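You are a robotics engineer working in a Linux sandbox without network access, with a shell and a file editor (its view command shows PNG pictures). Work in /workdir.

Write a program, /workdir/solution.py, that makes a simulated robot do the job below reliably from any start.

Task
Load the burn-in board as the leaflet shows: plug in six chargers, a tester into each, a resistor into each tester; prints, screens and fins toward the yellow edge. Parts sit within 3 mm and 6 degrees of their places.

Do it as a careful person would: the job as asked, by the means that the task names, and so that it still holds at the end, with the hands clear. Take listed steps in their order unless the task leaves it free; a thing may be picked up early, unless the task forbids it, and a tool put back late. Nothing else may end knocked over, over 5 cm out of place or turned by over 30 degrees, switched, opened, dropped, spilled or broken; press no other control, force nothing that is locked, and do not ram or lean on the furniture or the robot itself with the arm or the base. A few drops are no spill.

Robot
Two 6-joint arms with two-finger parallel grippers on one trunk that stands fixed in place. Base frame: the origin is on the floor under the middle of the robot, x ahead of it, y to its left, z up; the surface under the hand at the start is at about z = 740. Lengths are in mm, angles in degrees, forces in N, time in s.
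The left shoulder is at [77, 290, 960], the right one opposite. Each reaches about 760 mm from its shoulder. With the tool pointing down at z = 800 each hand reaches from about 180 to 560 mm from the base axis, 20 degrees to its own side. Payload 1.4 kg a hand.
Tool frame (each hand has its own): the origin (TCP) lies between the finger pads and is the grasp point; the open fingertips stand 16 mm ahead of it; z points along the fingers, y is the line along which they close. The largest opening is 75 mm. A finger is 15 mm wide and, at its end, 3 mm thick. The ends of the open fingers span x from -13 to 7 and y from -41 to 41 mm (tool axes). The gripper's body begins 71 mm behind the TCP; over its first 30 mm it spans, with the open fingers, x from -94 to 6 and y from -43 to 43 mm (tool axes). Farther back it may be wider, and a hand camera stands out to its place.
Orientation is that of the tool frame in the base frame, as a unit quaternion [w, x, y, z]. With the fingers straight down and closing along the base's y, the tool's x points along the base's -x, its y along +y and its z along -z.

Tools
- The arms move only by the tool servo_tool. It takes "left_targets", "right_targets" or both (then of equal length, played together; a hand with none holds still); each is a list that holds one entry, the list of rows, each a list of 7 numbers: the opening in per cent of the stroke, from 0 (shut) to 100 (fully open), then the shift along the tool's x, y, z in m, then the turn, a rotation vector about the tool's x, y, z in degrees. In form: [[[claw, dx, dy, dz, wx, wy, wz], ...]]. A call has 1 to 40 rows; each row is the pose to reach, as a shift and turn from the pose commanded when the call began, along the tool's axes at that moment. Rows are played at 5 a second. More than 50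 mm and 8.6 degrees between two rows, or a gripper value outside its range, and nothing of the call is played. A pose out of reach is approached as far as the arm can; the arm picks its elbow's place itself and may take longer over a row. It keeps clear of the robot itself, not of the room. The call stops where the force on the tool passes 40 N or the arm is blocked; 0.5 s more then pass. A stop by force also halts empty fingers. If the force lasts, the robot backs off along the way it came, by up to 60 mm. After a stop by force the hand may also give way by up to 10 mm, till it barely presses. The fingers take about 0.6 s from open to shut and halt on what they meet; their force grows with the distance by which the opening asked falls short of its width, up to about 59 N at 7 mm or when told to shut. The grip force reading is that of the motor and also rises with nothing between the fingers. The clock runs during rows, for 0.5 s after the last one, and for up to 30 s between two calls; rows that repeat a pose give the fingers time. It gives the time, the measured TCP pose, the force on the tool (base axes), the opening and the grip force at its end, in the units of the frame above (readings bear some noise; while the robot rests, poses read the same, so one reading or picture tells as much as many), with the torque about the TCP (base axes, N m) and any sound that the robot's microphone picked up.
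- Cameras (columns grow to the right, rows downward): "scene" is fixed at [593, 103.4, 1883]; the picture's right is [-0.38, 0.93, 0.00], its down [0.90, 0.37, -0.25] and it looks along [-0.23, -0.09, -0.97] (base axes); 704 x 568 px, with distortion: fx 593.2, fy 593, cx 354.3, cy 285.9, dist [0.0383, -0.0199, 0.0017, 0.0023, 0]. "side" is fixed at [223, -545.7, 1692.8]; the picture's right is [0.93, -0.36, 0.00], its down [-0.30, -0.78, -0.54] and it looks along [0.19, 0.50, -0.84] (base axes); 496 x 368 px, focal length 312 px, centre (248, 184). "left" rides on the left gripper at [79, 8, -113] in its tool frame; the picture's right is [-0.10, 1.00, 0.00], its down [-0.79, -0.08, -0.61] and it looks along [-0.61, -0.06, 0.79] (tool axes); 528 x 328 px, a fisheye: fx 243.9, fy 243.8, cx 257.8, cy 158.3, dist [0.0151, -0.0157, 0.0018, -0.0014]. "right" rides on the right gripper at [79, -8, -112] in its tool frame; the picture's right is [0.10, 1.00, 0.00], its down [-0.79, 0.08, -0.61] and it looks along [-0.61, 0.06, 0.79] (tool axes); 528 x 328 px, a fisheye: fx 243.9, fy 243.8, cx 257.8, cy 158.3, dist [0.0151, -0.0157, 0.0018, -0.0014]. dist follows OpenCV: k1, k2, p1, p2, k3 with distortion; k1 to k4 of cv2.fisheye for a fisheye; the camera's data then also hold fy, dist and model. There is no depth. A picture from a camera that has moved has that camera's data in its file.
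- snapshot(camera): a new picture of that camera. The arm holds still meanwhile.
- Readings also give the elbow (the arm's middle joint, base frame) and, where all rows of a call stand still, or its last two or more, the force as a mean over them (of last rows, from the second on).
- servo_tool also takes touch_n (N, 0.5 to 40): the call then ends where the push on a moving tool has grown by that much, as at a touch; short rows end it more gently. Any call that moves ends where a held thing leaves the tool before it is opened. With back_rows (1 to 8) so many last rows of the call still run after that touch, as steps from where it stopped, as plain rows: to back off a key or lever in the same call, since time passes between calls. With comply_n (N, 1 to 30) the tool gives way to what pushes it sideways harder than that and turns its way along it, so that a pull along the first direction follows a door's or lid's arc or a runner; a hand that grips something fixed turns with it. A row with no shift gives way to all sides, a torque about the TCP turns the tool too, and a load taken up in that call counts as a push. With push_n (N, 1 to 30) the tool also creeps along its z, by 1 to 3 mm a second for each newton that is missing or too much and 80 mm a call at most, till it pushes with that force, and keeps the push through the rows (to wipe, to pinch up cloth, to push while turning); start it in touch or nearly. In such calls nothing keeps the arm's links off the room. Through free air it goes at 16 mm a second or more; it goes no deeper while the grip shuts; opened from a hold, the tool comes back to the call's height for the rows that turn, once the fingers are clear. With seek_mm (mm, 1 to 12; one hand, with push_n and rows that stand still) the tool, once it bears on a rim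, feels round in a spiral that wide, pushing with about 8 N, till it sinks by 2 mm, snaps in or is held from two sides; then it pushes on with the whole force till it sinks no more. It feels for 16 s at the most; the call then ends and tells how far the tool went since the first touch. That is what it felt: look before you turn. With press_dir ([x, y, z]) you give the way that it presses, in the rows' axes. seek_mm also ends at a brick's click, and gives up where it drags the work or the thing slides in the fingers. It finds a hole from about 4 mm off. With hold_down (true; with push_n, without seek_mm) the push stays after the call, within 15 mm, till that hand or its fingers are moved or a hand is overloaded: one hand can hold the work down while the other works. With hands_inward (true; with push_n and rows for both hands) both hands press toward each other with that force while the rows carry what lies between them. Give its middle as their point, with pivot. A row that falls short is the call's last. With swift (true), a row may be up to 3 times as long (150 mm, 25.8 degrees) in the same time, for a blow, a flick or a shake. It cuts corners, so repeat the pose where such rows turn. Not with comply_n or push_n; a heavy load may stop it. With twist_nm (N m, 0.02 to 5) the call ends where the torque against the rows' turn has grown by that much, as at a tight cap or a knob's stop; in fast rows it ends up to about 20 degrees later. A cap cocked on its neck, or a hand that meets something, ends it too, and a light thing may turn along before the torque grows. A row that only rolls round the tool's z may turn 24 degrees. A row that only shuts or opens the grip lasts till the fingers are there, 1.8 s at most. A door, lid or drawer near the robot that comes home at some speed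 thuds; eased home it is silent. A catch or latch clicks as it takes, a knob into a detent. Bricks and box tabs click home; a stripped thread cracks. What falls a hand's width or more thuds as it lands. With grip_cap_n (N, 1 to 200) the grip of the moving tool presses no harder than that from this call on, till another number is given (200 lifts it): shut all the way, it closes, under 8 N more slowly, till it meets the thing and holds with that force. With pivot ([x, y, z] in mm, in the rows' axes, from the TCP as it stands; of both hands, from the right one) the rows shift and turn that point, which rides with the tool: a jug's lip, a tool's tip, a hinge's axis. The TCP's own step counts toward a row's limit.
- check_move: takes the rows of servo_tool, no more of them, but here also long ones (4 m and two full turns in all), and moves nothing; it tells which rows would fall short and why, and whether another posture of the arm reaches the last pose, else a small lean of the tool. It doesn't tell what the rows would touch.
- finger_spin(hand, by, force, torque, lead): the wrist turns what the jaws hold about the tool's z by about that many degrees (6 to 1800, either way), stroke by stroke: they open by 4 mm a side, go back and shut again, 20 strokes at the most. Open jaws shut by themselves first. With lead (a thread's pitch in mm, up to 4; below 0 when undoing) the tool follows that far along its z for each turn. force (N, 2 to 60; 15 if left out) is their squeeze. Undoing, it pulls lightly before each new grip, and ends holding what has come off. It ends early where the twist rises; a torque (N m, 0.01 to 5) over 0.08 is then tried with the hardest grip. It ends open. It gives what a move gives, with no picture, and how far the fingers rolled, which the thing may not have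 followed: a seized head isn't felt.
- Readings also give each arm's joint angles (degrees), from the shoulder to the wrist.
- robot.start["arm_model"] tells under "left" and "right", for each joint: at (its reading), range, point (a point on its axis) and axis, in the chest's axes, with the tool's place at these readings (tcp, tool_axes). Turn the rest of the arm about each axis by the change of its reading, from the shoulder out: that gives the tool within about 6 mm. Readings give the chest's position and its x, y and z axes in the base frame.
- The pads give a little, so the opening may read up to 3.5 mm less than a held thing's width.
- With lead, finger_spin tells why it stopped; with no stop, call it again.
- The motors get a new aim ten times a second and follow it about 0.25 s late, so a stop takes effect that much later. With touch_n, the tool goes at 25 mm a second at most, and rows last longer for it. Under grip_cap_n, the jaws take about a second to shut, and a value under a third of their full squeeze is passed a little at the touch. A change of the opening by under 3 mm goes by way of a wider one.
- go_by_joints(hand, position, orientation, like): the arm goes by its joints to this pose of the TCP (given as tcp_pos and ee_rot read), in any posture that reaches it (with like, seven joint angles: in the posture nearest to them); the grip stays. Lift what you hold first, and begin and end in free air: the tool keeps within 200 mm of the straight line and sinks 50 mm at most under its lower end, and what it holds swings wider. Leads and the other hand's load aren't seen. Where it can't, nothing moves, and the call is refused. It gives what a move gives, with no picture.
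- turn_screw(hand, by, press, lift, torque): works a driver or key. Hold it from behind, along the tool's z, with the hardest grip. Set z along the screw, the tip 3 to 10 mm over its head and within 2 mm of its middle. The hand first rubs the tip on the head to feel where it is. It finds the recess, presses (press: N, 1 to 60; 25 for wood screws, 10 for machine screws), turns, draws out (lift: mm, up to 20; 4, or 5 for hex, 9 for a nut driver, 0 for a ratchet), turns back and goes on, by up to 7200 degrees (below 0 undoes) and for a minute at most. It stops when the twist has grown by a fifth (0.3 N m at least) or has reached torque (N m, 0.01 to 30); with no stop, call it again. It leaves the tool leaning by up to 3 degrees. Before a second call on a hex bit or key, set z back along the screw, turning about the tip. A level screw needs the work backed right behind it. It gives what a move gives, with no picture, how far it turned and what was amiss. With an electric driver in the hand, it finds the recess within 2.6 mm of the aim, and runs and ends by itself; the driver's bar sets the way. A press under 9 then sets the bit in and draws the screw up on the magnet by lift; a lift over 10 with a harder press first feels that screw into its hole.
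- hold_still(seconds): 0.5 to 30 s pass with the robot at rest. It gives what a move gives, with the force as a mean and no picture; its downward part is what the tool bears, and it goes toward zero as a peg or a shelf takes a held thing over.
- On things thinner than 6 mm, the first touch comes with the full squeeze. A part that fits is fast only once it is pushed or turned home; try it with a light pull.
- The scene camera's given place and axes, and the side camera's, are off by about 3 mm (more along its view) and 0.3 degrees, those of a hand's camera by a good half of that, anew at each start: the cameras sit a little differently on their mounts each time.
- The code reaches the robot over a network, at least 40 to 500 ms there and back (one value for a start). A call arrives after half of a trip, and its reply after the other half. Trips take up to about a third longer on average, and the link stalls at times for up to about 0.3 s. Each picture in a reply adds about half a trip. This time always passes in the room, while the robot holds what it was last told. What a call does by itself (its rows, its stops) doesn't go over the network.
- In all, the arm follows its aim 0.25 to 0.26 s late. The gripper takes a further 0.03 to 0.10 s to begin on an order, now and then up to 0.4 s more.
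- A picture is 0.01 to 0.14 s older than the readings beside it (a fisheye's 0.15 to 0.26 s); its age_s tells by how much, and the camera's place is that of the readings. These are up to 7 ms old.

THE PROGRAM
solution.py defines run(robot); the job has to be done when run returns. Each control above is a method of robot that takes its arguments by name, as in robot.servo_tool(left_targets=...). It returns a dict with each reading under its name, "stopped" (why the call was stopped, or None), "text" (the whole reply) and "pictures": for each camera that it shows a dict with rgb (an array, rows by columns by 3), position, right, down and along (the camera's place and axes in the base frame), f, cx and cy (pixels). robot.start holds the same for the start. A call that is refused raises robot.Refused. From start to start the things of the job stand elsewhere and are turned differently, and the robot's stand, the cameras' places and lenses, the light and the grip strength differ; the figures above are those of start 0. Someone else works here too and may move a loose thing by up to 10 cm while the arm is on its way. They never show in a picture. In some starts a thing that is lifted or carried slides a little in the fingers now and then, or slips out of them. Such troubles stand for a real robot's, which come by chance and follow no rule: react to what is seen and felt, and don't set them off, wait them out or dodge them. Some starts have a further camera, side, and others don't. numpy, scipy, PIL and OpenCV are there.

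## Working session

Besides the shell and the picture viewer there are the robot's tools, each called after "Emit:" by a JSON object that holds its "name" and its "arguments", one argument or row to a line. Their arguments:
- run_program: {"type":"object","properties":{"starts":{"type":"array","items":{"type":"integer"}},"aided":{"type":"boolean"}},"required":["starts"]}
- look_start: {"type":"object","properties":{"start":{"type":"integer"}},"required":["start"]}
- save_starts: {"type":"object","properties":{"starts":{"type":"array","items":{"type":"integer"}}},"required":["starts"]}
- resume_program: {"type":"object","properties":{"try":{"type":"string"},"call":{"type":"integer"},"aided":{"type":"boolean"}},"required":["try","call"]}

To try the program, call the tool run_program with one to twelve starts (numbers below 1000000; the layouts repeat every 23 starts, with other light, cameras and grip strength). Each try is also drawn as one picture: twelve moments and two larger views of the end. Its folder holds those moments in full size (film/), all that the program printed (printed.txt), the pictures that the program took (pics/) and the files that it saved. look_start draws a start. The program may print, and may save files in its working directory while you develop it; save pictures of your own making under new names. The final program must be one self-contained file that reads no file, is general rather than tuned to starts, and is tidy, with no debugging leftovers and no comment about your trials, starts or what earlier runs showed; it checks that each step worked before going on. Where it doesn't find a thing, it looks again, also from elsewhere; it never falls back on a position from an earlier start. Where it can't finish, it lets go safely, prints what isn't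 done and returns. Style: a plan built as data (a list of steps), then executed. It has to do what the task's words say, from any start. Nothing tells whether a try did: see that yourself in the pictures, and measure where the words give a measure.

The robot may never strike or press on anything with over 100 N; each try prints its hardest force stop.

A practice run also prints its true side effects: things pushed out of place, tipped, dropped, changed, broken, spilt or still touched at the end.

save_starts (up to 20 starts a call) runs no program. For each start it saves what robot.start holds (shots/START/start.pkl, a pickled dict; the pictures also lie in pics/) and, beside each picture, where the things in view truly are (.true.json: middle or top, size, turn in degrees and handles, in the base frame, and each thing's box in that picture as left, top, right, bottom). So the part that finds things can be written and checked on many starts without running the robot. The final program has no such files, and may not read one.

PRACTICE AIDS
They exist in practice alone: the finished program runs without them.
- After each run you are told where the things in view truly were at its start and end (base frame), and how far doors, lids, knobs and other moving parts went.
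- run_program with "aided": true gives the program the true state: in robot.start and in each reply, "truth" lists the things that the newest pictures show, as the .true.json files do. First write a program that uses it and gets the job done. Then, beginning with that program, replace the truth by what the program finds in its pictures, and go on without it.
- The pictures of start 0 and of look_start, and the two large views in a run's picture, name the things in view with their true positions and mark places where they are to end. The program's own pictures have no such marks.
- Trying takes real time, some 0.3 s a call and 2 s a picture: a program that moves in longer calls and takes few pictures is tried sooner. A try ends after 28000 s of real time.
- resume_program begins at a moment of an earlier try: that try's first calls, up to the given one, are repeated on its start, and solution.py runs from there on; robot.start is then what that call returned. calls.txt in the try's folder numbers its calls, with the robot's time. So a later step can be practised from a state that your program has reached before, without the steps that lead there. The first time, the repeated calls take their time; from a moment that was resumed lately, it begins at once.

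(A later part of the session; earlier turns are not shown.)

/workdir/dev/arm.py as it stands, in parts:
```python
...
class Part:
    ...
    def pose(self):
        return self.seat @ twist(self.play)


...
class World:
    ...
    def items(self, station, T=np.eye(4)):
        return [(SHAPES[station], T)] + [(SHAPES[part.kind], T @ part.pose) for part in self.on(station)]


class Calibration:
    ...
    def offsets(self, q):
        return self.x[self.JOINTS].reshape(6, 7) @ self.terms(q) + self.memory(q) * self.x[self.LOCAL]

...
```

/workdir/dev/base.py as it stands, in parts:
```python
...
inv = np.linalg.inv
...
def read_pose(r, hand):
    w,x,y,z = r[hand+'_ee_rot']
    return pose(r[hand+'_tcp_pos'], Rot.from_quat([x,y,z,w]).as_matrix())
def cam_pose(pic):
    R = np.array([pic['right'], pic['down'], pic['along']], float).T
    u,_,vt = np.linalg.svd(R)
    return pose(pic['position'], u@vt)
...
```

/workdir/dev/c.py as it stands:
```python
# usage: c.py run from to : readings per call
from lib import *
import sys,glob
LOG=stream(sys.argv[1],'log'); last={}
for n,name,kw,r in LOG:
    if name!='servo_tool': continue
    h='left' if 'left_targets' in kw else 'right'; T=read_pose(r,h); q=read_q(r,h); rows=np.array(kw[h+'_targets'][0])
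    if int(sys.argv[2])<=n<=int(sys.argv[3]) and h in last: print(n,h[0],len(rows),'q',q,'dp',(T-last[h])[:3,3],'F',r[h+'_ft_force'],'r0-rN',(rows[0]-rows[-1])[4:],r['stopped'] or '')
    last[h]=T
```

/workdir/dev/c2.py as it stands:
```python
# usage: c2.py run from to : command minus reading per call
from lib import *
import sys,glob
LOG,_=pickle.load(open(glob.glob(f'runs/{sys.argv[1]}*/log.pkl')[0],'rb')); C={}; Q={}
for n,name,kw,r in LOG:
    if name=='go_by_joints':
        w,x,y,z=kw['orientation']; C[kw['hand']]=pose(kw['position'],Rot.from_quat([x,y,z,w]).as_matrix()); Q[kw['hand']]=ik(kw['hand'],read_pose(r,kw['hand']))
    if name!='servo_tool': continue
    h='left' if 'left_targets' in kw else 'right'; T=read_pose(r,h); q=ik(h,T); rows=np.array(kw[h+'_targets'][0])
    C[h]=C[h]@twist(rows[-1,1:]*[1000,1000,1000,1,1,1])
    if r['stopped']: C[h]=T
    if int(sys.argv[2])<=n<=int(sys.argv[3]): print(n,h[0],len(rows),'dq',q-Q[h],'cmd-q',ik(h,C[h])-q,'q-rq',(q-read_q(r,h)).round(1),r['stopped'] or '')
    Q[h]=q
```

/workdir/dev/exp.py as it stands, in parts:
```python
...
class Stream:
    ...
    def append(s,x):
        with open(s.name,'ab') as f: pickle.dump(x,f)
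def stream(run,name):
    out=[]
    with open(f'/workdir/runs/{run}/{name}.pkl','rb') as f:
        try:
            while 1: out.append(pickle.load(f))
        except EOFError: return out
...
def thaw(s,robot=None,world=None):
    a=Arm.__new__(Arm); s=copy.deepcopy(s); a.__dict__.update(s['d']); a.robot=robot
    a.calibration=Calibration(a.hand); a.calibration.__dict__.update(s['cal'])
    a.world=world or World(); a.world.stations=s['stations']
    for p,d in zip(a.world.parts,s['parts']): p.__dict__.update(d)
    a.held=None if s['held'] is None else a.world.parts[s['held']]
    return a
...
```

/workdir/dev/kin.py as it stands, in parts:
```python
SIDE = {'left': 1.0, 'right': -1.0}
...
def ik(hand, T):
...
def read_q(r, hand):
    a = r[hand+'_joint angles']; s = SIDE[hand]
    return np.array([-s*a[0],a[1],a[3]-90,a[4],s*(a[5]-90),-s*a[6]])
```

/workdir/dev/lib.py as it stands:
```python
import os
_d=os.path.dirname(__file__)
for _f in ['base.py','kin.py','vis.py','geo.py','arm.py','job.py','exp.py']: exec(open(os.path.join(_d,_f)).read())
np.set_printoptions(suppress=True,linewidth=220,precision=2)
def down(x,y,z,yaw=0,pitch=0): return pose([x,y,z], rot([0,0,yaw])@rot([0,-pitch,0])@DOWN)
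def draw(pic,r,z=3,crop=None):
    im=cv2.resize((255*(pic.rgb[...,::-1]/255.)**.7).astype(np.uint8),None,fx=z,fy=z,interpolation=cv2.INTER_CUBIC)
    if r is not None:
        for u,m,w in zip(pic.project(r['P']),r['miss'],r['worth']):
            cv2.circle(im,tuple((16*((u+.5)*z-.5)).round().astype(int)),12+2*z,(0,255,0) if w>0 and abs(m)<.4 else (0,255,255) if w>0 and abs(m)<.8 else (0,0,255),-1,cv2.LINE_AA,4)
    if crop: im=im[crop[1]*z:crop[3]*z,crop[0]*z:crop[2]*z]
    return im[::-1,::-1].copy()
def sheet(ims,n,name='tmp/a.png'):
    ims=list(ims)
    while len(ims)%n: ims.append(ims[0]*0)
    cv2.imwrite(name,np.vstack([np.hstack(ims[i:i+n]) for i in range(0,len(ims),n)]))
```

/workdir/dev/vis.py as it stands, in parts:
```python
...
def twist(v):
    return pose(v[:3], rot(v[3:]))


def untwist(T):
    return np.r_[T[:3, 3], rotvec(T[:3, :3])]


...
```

```bash
cd /workdir; sed -i "s/LOG,_=pickle.load(open(glob.glob(f'runs\/{sys.argv\[1\]}\*\/log.pkl')\[0\],'rb'))/LOG=stream(sys.argv[1],'log')/" dev/c2.py; python3 - <<'E'
import sys; sys.path.insert(0,'dev')
from lib import *
for run,ns in (('016_start4',(581,651,655)),('016_start9',(600,604)),('016_start6',(559,572)),('016_start12',(631,)),('016_start10',(327,)),('016_start7',(302,)),('016_start8',(720,))):
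    L={l[0]:l for l in stream(run,'log')}
    for n in ns:
        r=L[n][3]; h='left' if 'left_targets' in L[n][2] else 'right'
        print(run,n,h,len(L[n][2][h+'_targets'][0]),read_q(r,h),r[h+'_tcp_pos'],[t for t in r['text'].split('\n') if not t.startswith(('left_','right_','chest','time'))])
E
grep -E "^#|STOP|AGAIN|^play" runs/016_start8/printed.txt | awk '/^#8[0-9] /,/^play/' | cut -c1-130
```

```text
#83 hover [ 0.8 -0.8  5.1  0.3 -0.2  0.3] F [0.4 0.3 0.7] w 45.3 
#87 hover [-0.4 -0.2  4.4  0.4  0.4  0.4] F [1.5 1.2 0.1] w 45.3 
#89 landed [-0.2  0.  -4.5  0.4  1.   0.5] F [-5.1 -0.5  8. ] w 45.3 
#90 press 14 [-1.   0.3 -5.8  0.4  0.8  0.5] F [ 0.4  1.1 13.3] w 45.3 
#91 press 21 [ -3.6  -0.3 -11.9   0.4   1.2   0.1] F [-1.   1.  20.7] w 45.3 
STOP stopped in row 4 (right hand): the arm was blocked; the commanded pose is now the measured one
#92 press 25 [ -0.3  -0.8 -13.6   0.7   0.5  -0.1] F [0.6 0.2 1.7] w 45.3 
STOP stopped in row 6 (right hand): the arm was blocked; the commanded pose is now the measured one
#93 press 28 [ -0.7   0.7 -14.5   0.7   0.   -0. ] F [-1.2 -0.1  2.6] w 45.3 
#95 seated [-0.2  0.2  7.1  0.7 -0.3 -0. ] F [ 0.8 -0.7  3.2] w 45.3 
AGAIN
#97 near [-1.6 -0.2 -4.3  0.3  1.1 -0.1] F [3.4 0.2 3.7] w 45.3 
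#98 hover [ 1.3  0.5 -4.5  0.4 -0.1 -0.1] F [3.4 0.2 3.7] w 45.3 
#99 near [-1.1  0.1 -0.8  0.1  0.6 -0.2] F [ 1.9 -0.2  4.2] w 45.3 
#107 hover [-0.2 -0.1 -1.4 -0.1  0.4 -0.3] F [-1.3 -0.8  0.7] w 45.3 
#109 landed [-0.3  0.1 -5.8 -0.1  0.6 -0.2] F [-4.3 -2.6  8.8] w 45.3 
#110 press 14 [ -1.9  -0.5 -12.   -0.1   0.9  -0.2] F [ 2.6 -0.8 14.4] w 45.3 
#111 press 21 [ -5.5  -1.5 -13.6  -0.3   1.1  -0.2] F [ 0.3  0.3 23.3] w 45.3 
STOP stopped in row 4 (right hand): the arm was blocked; the commanded pose is now the measured one
#112 press 25 [ -0.8   0.7 -15.    0.   -0.2  -0.3] F [-0.1  0.4  2.5] w 45.3 
STOP stopped in row 6 (right hand): the arm was blocked; the commanded pose is now the measured one
#113 press 28 [ -4.4   0.8 -23.4  -0.1  -0.   -0.1] F [1.3 0.5 8.2] w 45.3 snap
#115 seated [-1.2  0.2  1.3  0.1 -0.1 -0.2] F [-5.1 -2.   0.9] w 45.3 
play [-0.1   0.03  0.19 -0.06 -0.47  0.03] snappedTraceback (most recent call last):
  File "<stdin>", line 7, in <module>
KeyError: 'right_targets'
```

```bash
cd /workdir; python3 - <<'E'
import sys; sys.path.insert(0,'dev')
from lib import *
for run,ns in (('016_start4',(581,651,655)),('016_start9',(600,604)),('016_start6',(559,572)),('016_start12',(631,)),('016_start10',(327,)),('016_start7',(301,)),('016_start8',(719,))):
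    L={l[0]:l for l in stream(run,'log')}
    for n in ns:
        n=[k for k in range(n+1,n+6) if L[k][1]=='servo_tool' and (L[k][3]['stopped'] or 'out of reach' in L[k][3]['text'] or n==719)][0]
        r=L[n][3]; h='left' if 'left_targets' in L[n][2] else 'right'
        print(run,n,h,len(L[n][2][h+'_targets'][0]),read_q(r,h),r[h+'_tcp_pos'],[t for t in r['text'].split('\n') if not t.startswith(('left_','right_','chest','time'))])
E
python3 dev/c2.py 016_start8 716 722
```

```text
016_start4 583 right 18 [  2.2 -38.7  60.8  27.1  -4.9   8.1] [288.9, -299.4, 919.4] ["right hand out of reach, approached as far as the arm can: row 6 (row 6: the arm would meet the robot's body; short by 29.0 mm and 0.0 degrees)", "right joints allow a turn about the tool's z of: [120.0, -140.0]", 'stops so far: 8, the hardest at 40 N']
016_start4 653 right 24 [-29.9 -52.4  50.9  50.4  19.9 -19.2] [235.4, -351.4, 983.4] ["right hand out of reach, approached as far as the arm can: row 10 (row 10: the arm would meet the robot's body; short by 12.0 mm and 0.0 degrees)", "right joints allow a turn about the tool's z of: [0.0, -110.0]", 'stops so far: 8, the hardest at 40 N']
016_start4 656 right 5 [-26.4 -52.4  50.9  50.   17.7 -16.5] [237.7, -345.0, 982.7] ["right hand out of reach, approached as far as the arm can: row 1 (row 1: the arm would meet the robot's body; short by 17.0 mm and 2.0 degrees)", "right joints allow a turn about the tool's z of: [0.0, -110.0]", 'stops so far: 8, the hardest at 40 N']
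016_start9 602 right 21 [ -9.  -52.9  49.8  47.1  11.6 -11.8] [253.8, -305.9, 995.3] ["right hand out of reach, approached as far as the arm can: row 10 (row 10: the arm would meet the robot's body; short by 22.0 mm and 1.0 degrees)", "right joints allow a turn about the tool's z of: [0.0, -120.0]", 'stops so far: 4']
016_start9 605 right 5 [ -3.3 -52.1  50.1  45.8   8.2  -7.8] [257.5, -293.2, 993.2] ["right hand out of reach, approached as far as the arm can: row 1 (row 1: the arm would meet the robot's body; short by 17.0 mm and 1.0 degrees)", "right joints allow a turn about the tool's z of: [0.0, -120.0]", 'stops so far: 4']
016_start6 561 right 8 [-12.6 -42.5  47.6  53.5   4.4 -10.6] [236.1, -334.5, 964.8] ["right hand out of reach, approached as far as the arm can: row 6 (row 6: the arm would meet the robot's body; short by 15.0 mm and 3.0 degrees)", "right joints allow a turn about the tool's z of: [0.0, -120.0]", 'stops so far: 7']
016_start6 574 right 19 [  4.5 -35.7  61.9  25.1  -7.6   5.8] [288.6, -299.6, 905.7] ["right hand out of reach, approached as far as the arm can: row 5 (row 5: the arm would meet the robot's body; short by 8.0 mm and 0.0 degrees)", "right joints allow a turn about the tool's z of: [120.0, -140.0]", 'stops so far: 7']
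016_start12 633 right 11 [-17.  -44.3  47.5  50.    0.9  -1.4] [244.1, -354.9, 976.5] ["right hand out of reach, approached as far as the arm can: row 7 (row 7: the arm would meet the robot's body; short by 13.0 mm and 4.0 degrees)", "right joints allow a turn about the tool's z of: [130.0, -130.0]", 'stops so far: 8, the hardest at 40 N']
016_start10 328 left 7 [-22.7  29.9   4.7  21.3  14.2 -22. ] [519.4, 135.1, 877.8] ["left joints allow a turn about the tool's z of: [140.0, -100.0]", 'stops so far: 7', 'stopped in row 5 (left hand): the held thing left the tool; the commanded pose is now the measured one']
016_start7 303 left 4 [-19.1  46.3  -6.6  12.8  13.  -17.9] [587.7, 142.9, 817.1] ["left joints allow a turn about the tool's z of: [140.0, -100.0]", 'heard: snap', 'stops so far: 7, the hardest at 40 N', 'stopped in row 4 (left hand): the force on the tool passed its limit at 40 N (the readings are from after the stop); the commanded pose is now the measured one']
016_start8 720 right 4 [ 25.5  65.7 -69.5  68.6 -14.7  23.9] [582.4, -78.8, 910.8] ["right joints allow a turn about the tool's z of: [90.0, 0.0]", 'stops so far: 11']
717 r 5 dq [ 0.01 -5.97 -1.13  8.09 -0.05 -0.05] cmd-q [ 0.29 -1.87 -1.15  0.69 -0.21  0.06] q-rq [-0.1 -0.   0.1 -0.2  0.1 -0.1] 
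718 r 19 dq [ 34.48   0.46 -44.43  45.44 -24.46  25.75] cmd-q [ 0.42  1.56 -2.24  1.46 -1.61  0.79] q-rq [ 0.  -0.1  0.1 -0.  -0.1  0. ] 
720 r 4 dq [ -5.75  40.01 -60.97  34.97   5.36   0.8 ] cmd-q [-0.08  2.76 -6.41  4.02  1.1   0.99] q-rq [-0.  -0.2  0.4 -0.3 -0.   0. ] 
722 r 6 dq [-0.08 -3.88 -6.09  8.04 -0.13 -0.01] cmd-q [-0.23 -0.65  0.89  0.48  0.14  0.05] q-rq [-0.   1.3 -2.6  1.4 -0.2  0.1] 
```

```bash
cd /workdir; awk '/STEP \(.resistor., 3\)/,/LOST/' runs/016_start8/printed.txt | cut -c1-120 | head -30; python3 - <<'E'
import sys; sys.path.insert(0,'dev')
from lib import *
L={l[0]:l for l in stream('016_start8','log')}
print(L[721][1],L[721][3].keys())
for s in (2,3,4,5,6,7,8,9,10,11,12,20):
    K=stream(f'016_start{s}','looks'); out=[]
    for h in SIDE:
        a=thaw([l for l in K if l['state']['d']['hand']==h and l['station']=='board'][-3]['state']); out+= [a.calibration.offsets(a.calibration.middle).round(1), a.calibration.x[48:54].round(1)]
    print(s,*out)
E
grep -h "^route" runs/016_start*/printed.txt | awk '{print $2}' | sort -n | uniq -c | awk '$2>0.4' | tr '\n' ' '
```

```text
STEP ('resistor', 3) 1262 72
route 0.16 45 right resistors 3 ('board', 3)
  #706 look r resistors w 0 share 0.81 [-1.6  0.2  1.7  0.1  0.4 -0. ] [1.  0.8 0.8 0.8]
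  #708 look r resistors w 0 share 0.87 [ 0.2  1.  -1.3 -0.3 -0.2 -0.2] [1.  0.9 0.8 0.9]
  #710 look r resistors w 0 share 0.92 [ 1.5  1.1 -0.9  0.  -0.  -0. ] [1.  1.  0.8 0.9]
#710 above [-2.8 -1.3 43.2 -0.1  0.1 -0. ] F [-7.  -1.7  1.4] w 46.0 
  #712 look r resistors w 0 share 0.95 [-0.4 -0.2  0.7  0.1 -0.1 -0.1] [1.  0.9 0.9 1. ]
#712 down [ 1.2 -1.5  1.9 -0.1 -0.1  0.2] F [ 0.9 -1.4  3.3] w 46.0 
    pulse r [0.36 0.44] [1.87 2.99] [-0.06  0.52]
    pulse r [ 0.42 -0.  ] [2.29 0.  ] [0.15 0.05]
  #716 look r resistors w 0 share 0.93 [ 0.3 -0.3 -0.6  0.2  0.   0. ] [1.  0.9 0.9 1. ]
#716 shut [ 0.4 -0.   1.2 -0.  -0.3  0.3] F [-0.5 -1.4  0.5] w 28.8 
  #719 look r board w 0 share 0.92 [ 0.7  0.5 -0.4  0.   0.2 -0.1] [1.  1.  1.  1.  1.  1.  0.9 1.  1.  1.  0.9 0.9 0.9 
slid? 0.24 0.31 [ 3.05  0.04 -2.86  0.19 -8.52 -0.18]
slid? 0.31 0.87 [ 3.12 -0.01  4.47 -0.44 -4.99  0.38]
    load 0.87 [0. 0. 0. 0. 0. 0.]
  #721 look r board w 0 share 0.07 [-0.4 -0.2  3.5  0.6  1.9  0.9] [0.2 0.1 0.  0.  0.1 0.  0.1 0.1 0.  0.  0.1 0.1 0.  
  #721 look r board w 1 share 0.91 [-28.7   7.8 -19.8  -1.8  -4.4   1. ] [1.  1.  0.9 1.  0.9 1.  0.9 0.9 1.  1.  1.  0.
  #721 look r board w 3 share 0.91 [-28.7   7.8 -19.8  -1.8  -4.4   1. ] [1.  1.  0.9 1.  0.9 1.  0.9 0.9 1.  1.  1.  0.
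  #721 look r board w 6 share 0.91 [-28.7   7.8 -19.8  -1.8  -4.4   1. ] [1.  1.  0.9 1.  0.9 1.  0.9 0.9 1.  1.  1.  0.
LOST board
snapshot dict_keys(['stopped', 'text', 'taken'])
2 [ 0.1 -0.2  0.3  0.9  1.4 -8.4] [-1.1  0.2  0.6 -0.2  0.2 -0.3] [-0.2  0.6 -0.6  0.1  0.2  0.1] [-1.6  0.5 -1.5 -0.3 -0.3 -0.1]
3 [-0.8  0.6 -1.2  1.9  0.8  3.2] [-0.1 -1.5  3.  -0.5  0.3  0.4] [-1.4  1.2 -1.2  1.3  0.8 -1.5] [-1.4  0.1 -1.8  0.   0.6 -0.1]
4 [ 0.3  0.   0.3  0.8  0.9 -1.4] [-0.4  0.3  1.1 -0.1  0.6 -0.1] [ 0.2  0.5 -1.2  0.9 -0.7 -1.5] [ 0.2  2.5 -5.5  0.3 -1.1 -0.5]
5 [ 0.3  0.6 -1.   3.1 -0.4 -1.1] [-0.8 -0.6  2.9  0.1  0.3  0.1] [-0.4  0.6 -1.1  1.  -0.6 -3.7] [-0.6  0.8 -1.7  0.  -0.1 -0.2]
6 [-0.4  0.5 -1.   1.6 -0.2  0.9] [-0.2 -0.3  0.6 -0.2 -0.2  0.1] [ 0.3 -0.  -0.5 -2.3 -1.5  2.9] [ 0.6 -1.  -2.9 -0.4 -1.4  0.3]
7 [-0.4  0.1 -0.   0.5 -0.5  2.7] [-1.  -0.4 -0.2 -0.   0.3  0.1] [-1.1  0.3 -1.2 -0.8  2.4  0.4] [ 0.9  0.1 -2.4  0.2 -1.  -0. ]
8 [ 0.  -0.1 -0.1 -0.2  0.6  2.3] [ 0.1  0.1 -0.3  0.  -0.1  0. ] [ 0.3 -0.1 -0.4 -2.1  1.4 -2.9] [ 0.  -0.1 -2.3  0.  -0.5 -0.1]
9 [-0.1  0.2 -0.6 -0.9 -1.6  1.3] [ 0.1 -0.1 -0.6 -0.3 -0.2  0.1] [-0.8  0.7 -0.5  3.  -0.4 -1.2] [-1.  -0.3  0.2 -0.3  0.5  0. ]
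10 [ 0.2  0.4 -0.3  0.8 -0.3  3.6] [-0.4 -0.  -0.4  0.1 -0.   0.1] [ 0.   0.6 -0.5  0.7 -0.3  1.1] [-0.6  0.6 -2.1  0.4 -0.3 -0.1]
11 [ 0.2 -0.1  0.   0.8 -0.6 -1.1] [ 0.4  0.4 -0.1  0.1 -0.2 -0.1] [-0.1  0.3 -0.3  2.1 -0.2  1.3] [-0.7  0.9 -2.4  0.3 -0.4 -0.1]
12 [-0.  -0.5  0.5 -0.4  0.2 -2.2] [-0.5  0.1  0.6  0.2  0.  -0.1] [-0.   0.  -0.2  0.1 -0.8 -2.3] [-0.3  0.2 -0.2  0.3  0.  -0.1]
20 [-0.4 -0.4  1.  -1.9  0.6  1.5] [-0.9 -0.6 -0.9 -0.4  0.7  0.1] [-1.  -0.5  1.3 -0.2  0.9  2.1] [-0.8  0.2 -1.3  0.6  0.5  0. ]
      2 0.41       4 0.42       1 0.44       1 0.5       1 0.53       1 0.56       1 0.57      28 0.61      19 0.62       1 0.63       1 0.64       1 0.85       1 0.9       1 1.02       1 1.03 
```

```bash
cd /workdir; cat > dev/sl.py <<'E'
from lib import *
import sys,glob
for d in sorted(glob.glob(f'runs/{sys.argv[1]}_start*')):
    run=d[5:]; K=stream(run,'looks'); last=None; out=[]; drift=[]; seen=set()
    for l in K:
        if l['n'] in seen: continue
        seen.add(l['n']); s=l['state']; d=s['d']; h=d['hand']
        if s['held'] is not None:
            if last and last[0]==s['held']:
                v=untwist(d['load']@inv(last[1]))
                if abs(v[:3]).max()>1.5 or abs(v[3:]).max()>2.5: out.append(f"#{last[2]} {'ctr'[s['held']//6]} {v.round(1)}")
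            last=(s['held'],d['load'],l['n'])
        else: last=None
        drift.append((l['n'],h,(inv(read_pose(d['reply'],h))@cam_pose(l['pic']))[:3,3]))
    big=[(n,round(float(np.linalg.norm(p-np.median([q for _,g,q in drift if g==h],0))),1)) for n,h,p in drift]
    print(run,*out,'| moving:',[b for b in big if b[1]>0.5])
E
python3 dev/sl.py 016
```

```text
016_start10 #183 c [ 7.8  0.   4.1 -0.2 -3.5  0.1] | moving: [(9, 0.9), (11, 0.9), (13, 0.6), (16, 0.9), (18, 1.0), (22, 0.9), (28, 0.7), (31, 0.7), (34, 0.9), (58, 0.7), (93, 0.6), (103, 0.6), (113, 1.5), (138, 1.3), (140, 0.7), (150, 0.9), (183, 0.8), (185, 1.8), (217, 0.9), (219, 0.7), (246, 0.6), (258, 0.7), (281, 0.7), (283, 2.8), (285, 0.8), (293, 0.7), (295, 0.9), (332, 1.0), (360, 1.7), (362, 1.1), (371, 1.1), (373, 0.7), (394, 0.9), (396, 0.7), (398, 0.7), (418, 0.6), (432, 0.8), (434, 0.7), (436, 0.6), (441, 1.3), (473, 0.8), (475, 0.6), (494, 0.6), (498, 0.9), (509, 0.6), (533, 0.8), (545, 0.6), (558, 0.6), (561, 0.7), (564, 1.1), (566, 0.9), (568, 1.0), (572, 0.6), (575, 1.2), (589, 0.6), (596, 0.7), (599, 1.0), (601, 1.8), (610, 0.9), (612, 0.6), (627, 0.7), (629, 1.2), (631, 0.8), (642, 0.6), (653, 0.6), (660, 2.5), (663, 1.7), (665, 0.7), (675, 0.6), (688, 0.6), (694, 0.7), (700, 2.8), (707, 1.0), (713, 0.6), (731, 0.6), (737, 0.9), (755, 0.7), (761, 0.6), (769, 0.6), (779, 0.8), (782, 0.6)]
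016_start11 | moving: [(9, 0.8), (11, 1.0), (13, 1.8), (16, 0.8), (18, 1.0), (20, 1.0), (29, 0.8), (35, 1.2), (70, 0.6), (80, 1.0), (82, 1.3), (84, 0.7), (87, 0.6), (90, 0.7), (110, 0.6), (115, 0.8), (117, 0.7), (143, 2.0), (146, 0.9), (153, 0.6), (179, 0.9), (185, 0.7), (201, 0.6), (210, 0.6), (237, 0.8), (244, 0.6), (249, 0.7), (251, 0.6), (272, 0.6), (280, 0.9), (282, 0.7), (298, 0.7), (300, 1.0), (302, 1.1), (314, 2.5), (333, 0.6), (339, 1.1), (369, 1.0), (377, 1.6), (395, 0.6), (400, 1.5), (410, 0.6), (427, 0.6), (429, 0.7), (440, 0.8), (447, 0.7), (452, 1.1), (462, 0.6), (483, 0.6), (487, 0.8), (515, 1.5), (524, 1.1), (558, 0.7), (565, 1.1), (579, 0.6), (582, 0.7), (584, 0.6), (586, 0.8), (620, 0.6), (623, 0.6), (627, 0.6), (630, 0.6), (634, 1.2), (646, 3.5), (655, 0.6), (658, 0.6), (661, 0.6), (663, 1.5), (687, 0.6), (690, 0.6), (699, 0.8), (702, 0.7), (704, 0.7), (728, 0.6), (733, 0.7), (736, 0.7), (738, 0.6), (743, 0.7), (750, 0.7)]
016_start12 | moving: [(7, 1.1), (9, 2.0), (11, 1.8), (16, 0.9), (18, 1.0), (20, 0.6), (22, 0.7), (34, 0.8), (46, 0.7), (56, 0.7), (85, 0.7), (100, 0.7), (113, 0.8), (121, 1.5), (130, 0.8), (147, 0.6), (150, 0.8), (157, 1.4), (165, 0.9), (167, 1.3), (186, 0.6), (198, 0.7), (206, 0.6), (223, 0.7), (237, 0.6), (254, 0.6), (261, 0.9), (296, 0.8), (305, 0.9), (307, 0.8), (310, 0.7), (327, 0.6), (331, 0.8), (341, 0.8), (351, 0.6), (361, 0.7), (363, 0.7), (369, 0.6), (375, 1.2), (398, 0.9), (410, 0.6), (412, 0.9), (420, 0.6), (422, 0.6), (439, 1.2), (449, 0.6), (459, 0.6), (467, 0.6), (469, 0.9), (471, 0.8), (473, 0.6), (481, 0.9), (490, 0.7), (492, 0.6), (500, 0.9), (502, 1.0), (504, 0.8), (506, 0.6), (516, 1.4), (536, 0.7), (538, 2.0), (547, 0.9), (573, 1.8), (577, 1.4), (579, 0.7), (585, 1.0), (587, 0.7), (591, 0.8), (595, 0.6), (609, 0.7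), (618, 0.7), (637, 2.0), (639, 2.0), (641, 0.7), (648, 0.9), (650, 0.7), (662, 1.8), (666, 1.4), (668, 1.0), (670, 0.8), (673, 0.6), (676, 1.2), (678, 1.4), (692, 0.9), (698, 1.2), (700, 0.7), (702, 1.1), (707, 0.7), (714, 0.9), (724, 0.6), (733, 1.0), (737, 2.0), (739, 0.7), (742, 0.8), (749, 1.2), (768, 0.8)]
016_start2 #72 c [ 1.2  0.   3.1 -0.6 -1.1  0.1] #209 c [ 3.   0.   1.1 -0.  -4.7  0.2] #248 c [ 3.4  0.1  2.2 -0.4 -2.9  0.1] #752 r [ 2.5 -0.   0.6 -0.6 -9.2 -0.4] | moving: [(7, 1.5), (9, 1.2), (11, 1.2), (13, 0.6), (18, 0.7), (20, 1.0), (33, 1.0), (57, 0.9), (66, 0.8), (74, 0.6), (108, 0.6), (145, 0.6), (162, 0.7), (172, 0.8), (181, 0.8), (183, 0.7), (206, 0.6), (209, 1.1), (211, 0.8), (237, 1.0), (239, 0.7), (248, 1.0), (250, 1.8), (269, 0.7), (280, 0.6), (296, 0.7), (302, 0.7), (315, 0.6), (326, 0.6), (328, 0.7), (330, 0.6), (360, 0.7), (372, 0.8), (391, 0.8), (393, 0.8), (395, 1.9), (397, 0.7), (405, 0.6), (433, 0.9), (435, 1.3), (445, 1.1), (447, 2.0), (455, 0.6), (464, 0.6), (470, 0.7), (477, 1.2), (479, 1.6), (496, 1.4), (498, 1.2), (500, 0.8), (503, 1.0), (508, 0.6), (510, 0.6), (532, 0.7), (534, 1.7), (542, 0.9), (565, 0.9), (567, 1.1), (571, 0.7), (573, 0.9), (579, 0.6), (582, 0.7), (586, 1.1), (606, 0.7), (608, 0.6), (610, 1.0), (617, 1.1), (633, 0.6), (636, 1.2), (638, 1.1), (640, 0.7), (653, 1.1), (660, 0.6), (666, 0.7), (668, 0.6), (670, 0.7), (672, 1.1), (674, 0.6), (683, 1.0), (697, 0.6), (699, 0.8), (707, 0.7), (734, 0.8), (736, 0.7), (738, 1.1), (742, 0.7), (744, 0.7), (749, 0.8), (752, 0.6), (754, 0.7), (756, 1.4), (769, 0.7)]
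016_start20 | moving: [(9, 0.6), (11, 0.7), (16, 0.9), (64, 1.0), (78, 0.6), (95, 0.7), (100, 0.7), (113, 1.3), (127, 0.7), (152, 0.6), (183, 0.6), (216, 0.7), (228, 0.6), (261, 0.6), (266, 0.7), (311, 0.8), (313, 0.6), (320, 0.7), (347, 0.6), (370, 0.6), (372, 0.8), (374, 1.0), (376, 0.7), (409, 0.6), (415, 0.6), (432, 0.7), (439, 0.8), (449, 1.1), (494, 0.6), (508, 0.7), (511, 0.7), (513, 0.7), (524, 0.7), (529, 0.6), (535, 0.6), (537, 1.1), (547, 1.5), (565, 0.7), (577, 1.0), (579, 0.9), (589, 0.6), (596, 0.6), (599, 0.6), (601, 0.7), (603, 0.8), (605, 0.7), (608, 0.6), (625, 0.7), (644, 0.9), (650, 0.6), (655, 0.6), (668, 0.6), (673, 0.8), (677, 0.8), (679, 0.6), (710, 0.8), (712, 0.8), (728, 0.6), (738, 0.8), (753, 0.8), (766, 0.6), (768, 0.6), (770, 0.9), (780, 0.8)]
016_start3 #33 c [ 2.7  0.1 -0.4 -0.5 -8.4 -0.2] #35 c [ 0.5 -0.1  1.6  0.6  5.6  0.3] #42 c [ 1.5 -0.   1.9 -0.1 -1.7  0.1] | moving: [(7, 0.7), (9, 1.1), (11, 0.8), (16, 0.6), (18, 1.0), (20, 0.7), (28, 0.6), (33, 0.9), (35, 1.7), (42, 0.6), (52, 1.1), (57, 0.6), (94, 1.2), (104, 0.9), (134, 1.3), (139, 0.6), (159, 1.0), (162, 0.7), (194, 0.6), (244, 0.7), (283, 0.9), (285, 0.9), (307, 0.8), (366, 0.6), (380, 0.6), (389, 0.6), (411, 0.7), (418, 0.6), (443, 0.6), (452, 0.7), (454, 0.6), (477, 0.6), (482, 0.7), (506, 0.6), (515, 0.8), (546, 0.8), (557, 0.7), (559, 1.0), (580, 0.6), (582, 1.0), (590, 0.6), (611, 0.7), (613, 0.8), (624, 0.6), (645, 0.8), (647, 0.8), (679, 0.6), (681, 1.1), (683, 0.9), (718, 0.7), (720, 0.8), (724, 1.0), (732, 0.7)]
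016_start4 | moving: [(7, 0.6), (13, 0.6), (22, 0.6), (24, 0.6), (28, 0.9), (37, 0.8), (118, 0.7), (179, 0.9), (241, 0.6), (258, 0.6), (261, 0.7), (291, 0.6), (339, 0.6), (344, 0.7), (347, 0.6), (409, 2.0), (429, 0.6), (459, 0.6), (484, 0.6), (486, 0.7), (538, 0.6), (540, 0.6), (557, 0.6), (565, 0.7), (572, 0.6), (629, 0.6), (643, 0.7), (675, 0.6), (813, 0.6), (878, 0.6), (909, 0.6), (1069, 0.6)]
016_start5 #34 c [ 0.8  0.   0.8 -0.4 -2.6  0.3] #36 c [ 0.3 -0.   0.1 -0.1 -4.3  0.2] #202 c [ 3.8  0.   1.7  0.1 -3.6  0.3] | moving: [(7, 0.8), (9, 0.6), (11, 0.9), (18, 0.9), (20, 0.6), (28, 0.7), (34, 1.1), (86, 0.8), (98, 0.6), (128, 0.6), (137, 0.6), (159, 1.1), (169, 0.6), (189, 1.0), (200, 0.6), (219, 0.7), (259, 0.7), (264, 1.2), (293, 0.7), (295, 0.6), (304, 0.9), (336, 1.2), (338, 0.8), (353, 0.6), (357, 0.7), (359, 1.0), (361, 0.6), (373, 0.6), (382, 0.6), (390, 0.6), (445, 0.6), (451, 0.9), (453, 1.0), (455, 0.6), (461, 0.6), (484, 0.8), (486, 0.8), (493, 0.6), (508, 0.6), (515, 1.0), (520, 0.7), (525, 0.6), (548, 0.6), (561, 0.6), (568, 1.2), (583, 0.6), (586, 0.8), (589, 1.1), (591, 2.0), (593, 0.7), (619, 0.6), (624, 0.7), (630, 0.6), (633, 1.6), (635, 1.2), (637, 0.9), (656, 1.0), (659, 0.6), (661, 0.8), (663, 0.6), (665, 0.6), (672, 0.6), (695, 1.0), (704, 0.6), (708, 0.8), (711, 1.0), (713, 1.8), (746, 0.7), (750, 0.6), (760, 0.7), (779, 1.3), (781, 0.8), (785, 0.6), (789, 0.6), (812, 1.0), (814, 0.6), (816, 1.6), (820, 0.9), (840, 0.6)]
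016_start6 | moving: [(7, 0.8), (9, 0.6), (11, 1.0), (13, 0.7), (16, 1.1), (18, 1.1), (20, 0.9), (22, 1.0), (28, 0.8), (33, 1.0), (35, 1.0), (58, 0.6), (104, 1.5), (106, 0.6), (113, 1.2), (117, 0.8), (127, 0.7), (130, 0.6), (167, 0.7), (172, 0.6), (174, 0.6), (177, 0.8), (210, 0.7), (215, 0.7), (217, 0.6), (256, 0.6), (259, 0.6), (269, 0.6), (272, 0.9), (274, 0.8), (317, 0.7), (332, 0.7), (336, 1.0), (369, 0.6), (390, 0.6), (396, 0.7), (405, 0.9), (423, 0.7), (427, 0.7), (429, 0.6), (436, 0.6), (446, 0.7), (457, 0.7), (459, 0.6), (463, 0.6), (469, 1.2), (499, 0.7), (501, 0.6), (503, 0.6), (505, 1.0), (507, 0.6), (510, 0.6), (533, 2.0), (544, 0.8), (565, 0.7), (567, 1.0), (569, 0.6), (578, 0.8), (584, 0.6), (597, 0.7), (601, 0.6), (603, 1.0), (605, 1.1), (612, 0.7), (632, 0.8), (635, 0.7), (637, 0.7), (646, 0.8), (648, 0.8), (682, 7.3), (684, 0.6), (687, 0.7), (690, 1.0), (692, 0.7), (694, 0.6), (703, 0.7), (720, 1.8), (722, 1.0), (755, 1.0), (766, 0.6), (783, 0.6), (790, 1.2), (792, 2.6), (800, 0.6)]
016_start7 #108 c [ 4.6  0.1  4.  -0.1 -3.1  0.3] | moving: [(7, 1.4), (9, 1.3), (11, 1.2), (13, 0.7), (16, 0.6), (18, 0.7), (20, 0.7), (22, 0.6), (35, 0.7), (69, 0.6), (92, 0.6), (110, 1.3), (133, 1.8), (184, 0.6), (194, 0.6), (206, 1.4), (214, 0.7), (240, 0.6), (243, 0.9), (248, 0.6), (279, 0.6), (305, 0.7), (311, 2.4), (315, 0.6), (323, 1.0), (325, 1.2), (335, 0.6), (344, 1.0), (353, 0.8), (388, 2.0), (426, 2.3), (436, 0.6), (454, 0.6), (458, 0.6), (461, 0.7), (479, 0.6), (486, 0.6), (488, 0.7), (498, 0.7), (500, 0.7), (512, 0.6), (514, 0.6), (520, 0.7), (522, 1.0), (524, 0.9), (526, 1.5), (528, 0.6), (531, 0.9), (563, 0.8), (573, 0.7), (591, 1.4), (593, 1.2), (595, 1.0), (597, 1.0), (602, 0.9), (607, 0.7), (609, 1.0), (616, 0.6), (626, 0.9), (628, 0.7), (639, 0.6), (668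, 1.2), (670, 1.9), (672, 1.8), (674, 1.3), (680, 0.7), (700, 0.6), (702, 0.6), (704, 1.3), (706, 1.3), (708, 1.2), (710, 0.7), (713, 0.6), (729, 0.8), (731, 1.3), (733, 1.2), (735, 1.0), (738, 0.9), (741, 0.9), (744, 0.6), (763, 1.3), (765, 1.2), (767, 1.2), (769, 0.9)]
016_start8 #75 c [ 1.3 -0.   0.1  0.7 -5.3 -0.1] #719 r [  6.4   0.    1.9  -0.2 -13.5   0.2] | moving: [(9, 0.6), (11, 1.1), (18, 0.9), (20, 0.8), (22, 1.2), (24, 0.6), (28, 0.6), (38, 0.6), (59, 0.6), (132, 0.6), (134, 2.3), (173, 0.6), (175, 0.7), (180, 1.0), (200, 0.8), (209, 0.7), (214, 1.0), (216, 0.9), (218, 1.2), (278, 0.6), (285, 0.6), (301, 0.6), (311, 0.7), (343, 0.8), (369, 0.6), (371, 0.6), (373, 0.6), (375, 0.9), (377, 0.8), (402, 0.6), (404, 0.6), (408, 0.6), (411, 0.9), (417, 0.9), (442, 0.7), (444, 0.7), (483, 1.4), (505, 0.6), (509, 0.6), (518, 1.3), (534, 0.6), (538, 0.6), (540, 0.7), (549, 0.6), (570, 0.8), (572, 0.7), (574, 1.2), (581, 0.6), (600, 0.6), (609, 0.8), (635, 0.7), (640, 1.3), (642, 1.1), (650, 0.7), (652, 1.6), (674, 1.0), (679, 1.4), (681, 0.7), (683, 1.0), (689, 0.6), (700, 0.6), (708, 1.2), (712, 0.6), (716, 0.6), (719, 0.7), (721, 5.6), (726, 0.8), (728, 6.0), (735, 4.9), (742, 4.8), (749, 3.4), (754, 0.6), (756, 9.9)]
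016_start9 #80 c [ 2.1  0.   2.4 -0.8 -2.9  0.6] #220 c [ 1.2  0.1  2.6 -0.3 -1.3  0.1] | moving: [(9, 0.6), (11, 0.8), (13, 1.0), (18, 0.9), (20, 0.8), (22, 0.8), (24, 0.9), (28, 0.8), (34, 0.7), (102, 0.9), (104, 0.7), (107, 0.6), (112, 0.6), (131, 0.7), (138, 0.6), (145, 0.6), (169, 0.6), (176, 1.1), (178, 0.9), (185, 0.6), (187, 1.0), (210, 2.9), (215, 0.6), (244, 0.8), (248, 1.3), (254, 0.6), (266, 0.8), (294, 0.6), (311, 0.6), (335, 0.6), (345, 0.8), (359, 0.6), (361, 0.7), (365, 0.7), (367, 0.8), (396, 0.6), (400, 0.6), (406, 0.8), (408, 0.9), (429, 0.7), (434, 1.2), (443, 0.6), (449, 0.6), (471, 0.7), (489, 1.0), (499, 0.7), (501, 1.3), (527, 1.1), (529, 0.6), (531, 0.8), (533, 0.6), (539, 0.6), (566, 0.8), (592, 0.7), (594, 1.1), (596, 0.6), (604, 0.8), (606, 0.8), (622, 1.0), (982, 0.6)]
```

```bash
cd /workdir; sed -i "s/,'| moving:',\[b for b in big if b\[1\]>0.5\])/)/" dev/sl.py; cat > dev/pr.py <<'E'
from lib import *
import sys,glob
R=[]
for d in sorted(glob.glob(f'runs/{sys.argv[1]}_start*')):
    C={};Q={};F={}
    for n,name,kw,r in stream(d[5:],'log'):
        if name=='go_by_joints':
            w,x,y,z=kw['orientation']; C[kw['hand']]=pose(kw['position'],Rot.from_quat([x,y,z,w]).as_matrix()); Q[kw['hand']]=read_pose(r,kw['hand'])
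        if name!='servo_tool': continue
        h='left' if 'left_targets' in kw else 'right'; T=read_pose(r,h); rows=np.array(kw[h+'_targets'][0])
        k=int(r['stopped'].split()[3])-1 if r['stopped'] else -1
        c=C[h]@twist(rows[k,1:]*[1000,1000,1000,1,1,1]); C[h]=c
        lag=untwist(inv(Q[h])@c)
        if np.linalg.norm(untwist(inv(T)@c)[:3])>60: R.append((d[-2:],n,'B' if r['stopped'] and 'blocked' in r['stopped'] else 'F' if r['stopped'] else '-',k+1,len(rows),round(np.linalg.norm(lag[:3])),round(np.linalg.norm(lag[3:])),(ik(h,c)-ik(h,Q[h])).round(1),r[h+'_ft_force'][2],'snap' in str(r.get('heard'))))
        if r['stopped']: C={g:read_pose(r,g) for g in SIDE}
        Q[h]=T
pickle.dump(R,open('tmp/R.pkl','wb'))
for t in '-BF':
    X=np.array([[r[5],r[6],*abs(r[7]),r[8]] for r in R if r[2]==t])
    if len(X): print(t,len(X),'snap',sum(r[9] for r in R if r[2]==t),'\n',np.percentile(X,[0,5,50,95,100],axis=0).round(1))
E
python3 dev/pr.py 016; python3 - <<'E'
import sys; sys.path.insert(0,'/workdir/dev')
from lib import *
K=stream('016_start10','looks'); l=K[5]; print({k:v for k,v in l['pic'].items() if k!='rgb'}); print(l['state']['d']['reply']['right_ee_rot'],l['state']['d']['reply']['right_tcp_pos'])
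E
grep -E "^#|STOP|AGAIN|^play" runs/016_start10/printed.txt | awk '/^#31[5-9] /,/left the/' | cut -c1-130; python3 dev/c.py 016_start10 322 330 | cut -c1-130
```

```text
- 1059 snap 128 
 [[  72.     2.     0.     0.8    0.     0.2    0.     0.    -8.4]
 [  84.    13.     0.3    5.1    3.4    4.2    0.6    0.    -1.2]
 [1205.    26.     1.6   21.1   28.9   14.9    5.2   16.     2.4]
 [1435.    31.     7.4   40.2   61.8   27.5   22.2   22.3   19.8]
 [1602.    42.    76.   144.8  130.7   68.9   70.9   84.7   25.6]]
B 101 snap 70 
 [[110.   16.    0.2   5.9   3.8   6.1   0.1   0.    0.3]
 [120.   17.    0.3   6.2   4.1   6.9   0.7   0.    0.9]
 [161.   24.    0.3   8.9   5.9   9.    1.8   0.    2.2]
 [192.   28.    0.4  10.9   6.9  11.4   3.4   0.1   3.7]
 [214.   32.    0.4  11.5   7.4  12.9   3.9   0.1   8.2]]
F 6 snap 5 
 [[133.    2.    0.3   7.7   5.1   1.9   0.9   0.   -0.5]
 [138.2   6.5   0.3   8.    5.3   3.3   1.    0.    0.3]
 [157.5  23.5   0.3   9.1   6.1   8.4   1.6   0.    4. ]
 [180.   27.8   8.1  25.1  27.2  11.2   4.1   7.6   4.3]
 [187.   29.   10.7  30.   33.9  12.    4.8  10.1   4.4]]
{'position': array([362.3, 471.8, 913.1]), 'right': array([0.42, 0.91, 0.03]), 'down': array([ 0.15, -0.1 ,  0.98]), 'along': array([ 0.9 , -0.4 , -0.18]), 'f': 243.9, 'cx': 257.8, 'cy': 158.3, 'fy': 243.8, 'dist': array([ 0.02, -0.02,  0.  , -0.  ]), 'model': 'fisheye', 'age_s': 0.164}
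[0.138, -0.011, 0.99, -0.003] [271.7, -452.3, 980.4]
#316 hover [-0.1  0.2  4.9  0.2  0.2  0.1] F [ 2.8 -0.1 -0.4] w 45.4 
#318 landed [ 0.6 -0.  -6.4  0.4  0.8  0.1] F [0.8 0.4 5.5] w 45.4 
#319 press 14 [ -0.6   0.2 -14.5   0.4   1.2   0.1] F [-1.1  0.9 11. ] w 45.4 
#320 press 21 [ -1.9   0.4 -16.3   0.5   1.4   0. ] F [-1.5  1.  21.7] w 45.4 
#321 press 25 [ -4.9   1.3 -19.4   0.6   1.9  -0.1] F [-1.1  0.5 23.9] w 45.4 
STOP stopped in row 5 (left hand): the arm was blocked; the commanded pose is now the measured one
#322 press 28 [ -0.1  -0.4 -21.    0.4   0.5   0. ] F [-2.6  1.1  3. ] w 45.4 snap
#324 seated [-0.3  0.1  0.   0.5  1.2  0.1] F [-1.4  0.   3.9] w 45.4 
play [-0.14 -0.09  0.31  0.28 -0.41 -0.16] snapped
STOP stopped in row 5 (left hand): the held thing left the tool; the commanded pose is now the measured one
322 l 5 q [-19.1  46.8  -7.5  14.2  12.3 -18.7] dp [ 5.4 -0.6  4. ] F [-2.6, 1.1, 3.0] r0-rN [ 1.67 -6.49 -1.21] stopped in row 5 
323 l 1 q [-18.8  46.8  -7.6  14.2  12.3 -18.6] dp [0.9 2.1 0.6] F [-1.4, 0.0, 3.9] r0-rN [0. 0. 0.] 
325 l 4 q [-18.8  46.8  -7.6  14.2  12.3 -18.7] dp [-0.1  0.1 -0.1] F [-1.1, 0.6, 1.7] r0-rN [-0. -0. -0.] 
326 l 5 q [-18.7  44.3 -10.8  21.8  12.3 -18.6] dp [-4.8  2.5 28.3] F [-0.3, -0.8, -5.0] r0-rN [ 0.01 -0.    0.01] 
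328 l 7 q [-22.7  29.9   4.7  21.3  14.2 -22. ] dp [-62.8 -10.6  34.1] F [-4.0, 1.2, -0.5] r0-rN [-1.04 -2.93  0.53] stopped in ro
```

```bash
cd /workdir; cat > dev/st.sh <<'E'
# usage: st.sh run kind socket [lines]
awk -v k="$2" -v s="$3" '/^STEP/{on=(index($2,k) && $3==s")")} on' /workdir/runs/$1/printed.txt | grep -vE "^ +(load|pulse|#)|^CHECK|^slid" | sed 's/stopped in row//; s/; the commanded.*//; s/  */ /g' | cut -c1-110 | head -${4:-40}
E
sh dev/st.sh 016_start3 resistor 5 50;  sh dev/st.sh 016_start6 resistor 2 30
```

```text
STEP ('resistor', 5) 1191 83
route 0.16 45 right resistors 3 ('board', 5)
#722 above [-2.5 1. 36.6 0.3 0.8 0.8] F [-15.4 0.5 1.1] w 45.9 
#724 down [-1.4 -0.1 -3.2 0. -1. 0.4] F [2.6 0. 2.9] w 45.9 
#727 shut [ 1.5 0.1 -2.4 -0. -1.7 0.2] F [5.2 0.4 0.4] w 28.9 
#733 near [-0.9 -2.5 8.5 0.1 0. -0.3] F [-9.3 -2.9 -0.8] w 28.9 
#735 hover [-0.3 0. 10.3 0.6 -0.5 0.1] F [-0.4 -0.4 -1.2] w 28.9 
#737 landed [ 0.4 0.3 1. 0.7 -2. -0. ] F [-0.7 -0.9 7.9] w 28.9 
#738 press 14 [ 3. 1.1 -1. 0.9 -2.9 -0.1] F [ 1.5 -0.3 12.3] w 28.9 
STOP 4 (right hand): the arm was blocked
#739 press 21 [ 9.4 1.6 -1.4 0.9 -4.8 -0.2] F [-0.4 1.1 4.8] w 28.9 
#741 seated [11.3 1.3 9.8 0.3 -3.2 0.5] F [-1. -1. 2.] w 28.9 
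AGAIN
#751 hover [ 3.1 0.4 1.4 -0. -1.7 -0.5] F [4.6 0.4 1.7] w 28.9 
#752 near [-4. 1. 1.1 -0. 1.2 0. ] F [-0.6 1.3 3.3] w 28.9 
#761 hover [-0.5 -0.3 3.4 -0.1 -0.5 -0.4] F [-2.7 -0.3 -0.1] w 28.9 
#763 landed [ 4.4 0.1 0.7 0.2 0.6 -0.2] F [-3.5 -0.5 8.2] w 28.9 
AGAIN
#773 hover [-2.8 -0.2 1. 1.1 -0.2 0.5] F [3.2 1.3 2.1] w 28.9 
#774 near [-2.6 1.7 1.6 0.4 1.2 0.2] F [1.1 0. 5. ] w 28.9 
#777 hover [ 2.3 0.3 3.9 -0.4 2.1 -0.2] F [-2.8 -1.1 0.2] w 28.9 
#786 hover [-2.5 -0.1 1. -0.4 2.4 -0.1] F [4.7 0.6 2.5] w 28.9 
#787 near [ 1.4 0.2 -1.3 -0.1 0.9 -0.1] F [6.3 1.4 5.6] w 28.9 
#791 hover [ 0.8 0.3 -1.2 -0.6 1.9 -0.4] F [-1.1 -1.4 0.9] w 28.9 
#792 near [ 2.4 0.3 -2.2 -0.1 0.8 -0.2] F [4.9 1.5 5.2] w 28.9 
#801 hover [ 1.1 0.2 -1.4 -0.2 0.6 -0.4] F [0.7 0.9 1.8] w 28.9 
#803 landed [ 1.8 0.1 -2.7 -0.3 0.7 -0.3] F [-6.9 -2.1 7.9] w 28.9 
#804 press 14 [ 0.7 0.5 -9.4 -0.4 1.4 -0.3] F [-1.6 -2.2 14.2] w 28.9 snap
#806 seated [ 1.8 0.1 1.1 -0.5 1.1 -0.5] F [-2.9 -0.6 1.7] w 28.9 
play [ 0.74 -0.25 1.21 -0.13 0.08 0.39] snapped
ALL DONE 1316 
STEP ('resistor', 2) 1038 64
route 0.63 30 right resistors 2 ('testers', 0)
#639 above [-0.4 1.3 44. 0.5 -0.7 0.1] F [-7.2 0.6 1.5] w 46.0 
#641 down [ 0.2 -0.3 2.1 0. 0.6 0.2] F [ 0.6 -1.2 4.8] w 46.0 
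#643 shut [ 0.1 -0. 2.1 -0.2 0.5 0.6] F [-0.5 -0.1 -0.1] w 28.9 
#651 near [ 3.2 -1.4 7.6 -0.3 -0.2 -0.4] F [-8.1 -8.2 2.2] w 28.9 
#660 hover [ 1.1 1.1 6.9 0.5 -0.2 0.1] F [2.1 3.4 0.1] w 28.9 
#669 hover [ 1.2 1.3 6.6 0.3 -0.3 0.1] F [ 4.1 3.8 -1. ] w 28.9 
#672 hover [-0.5 0. 6. 0. 0. 0.1] F [ 2.4 1. -0.6] w 28.9 
#674 landed [-0.9 -0. -0.9 -0.3 0.8 0.2] F [-1.9 -4.2 8.5] w 28.9 
#676 seated [-0.7 0.1 8.8 -0.3 0.6 0.2] F [-1.6 -2.9 0.4] w 28.9 
AGAIN
#680 hover [-0.6 0.2 7.5 -0.2 0.2 0.2] F [ 1.7 0.5 -0.7] w 28.9 
#682 landed [ 0.1 0.3 -2.2 -0.6 0.8 0.1] F [-3.7 -4.8 8.9] w 28.9 
#684 seated [ 0.4 -0.7 0.1 -1. 1.3 -0.4] F [ 3.8 2.1 -1.2] w 28.9 
play [ 0.25 -0.48 -0.2 0. 0.15 -0.22] 
route 0.29 48 left testers 0 ('board', 2)
#694 above [ 3.1 1.9 39.7 0.5 1. 0.8] F [-5.9 4.1 2.6] w 46.0 
#696 down [-0.3 -0.8 -0.7 0. -1.8 -0.1] F [ 1. -0.2 4.2] w 46.0 
#698 shut [-0. -0.2 -0.6 -0.5 -1.1 0.6] F [-0.1 1.7 -0.3] w 29.0 
#704 near [ 0.2 -0.8 8.1 -0.1 -0. 0. ] F [ 1.4 -0.5 4.3] w 29.0 
#707 hover [ 0.3 1.1 8.4 -0. -0.3 0.4] F [ 5.4 -3.7 0.1] w 29.0 
#709 hover [-0.2 0.2 8.1 -0.2 -0.5 -0. ] F [-0.3 0.5 -0.6] w 29.0 
#711 landed [-1.3 0.5 -2.1 1. -1.2 0.3] F [-3.6 2.8 7.2] w 29.0 
#712 press 14 [-2.4 1. -9.7 1.1 -0.9 0.1] F [-5.3 3.9 11. ] w 29.0 snap
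#714 seated [-0.5 0.7 0.6 1.6 -0.2 0.3] F [-4.1 4.5 -1.6] w 29.0 
play [-0.35 -0.05 -0.21 0.56 -1.45 0.34] snapped
```

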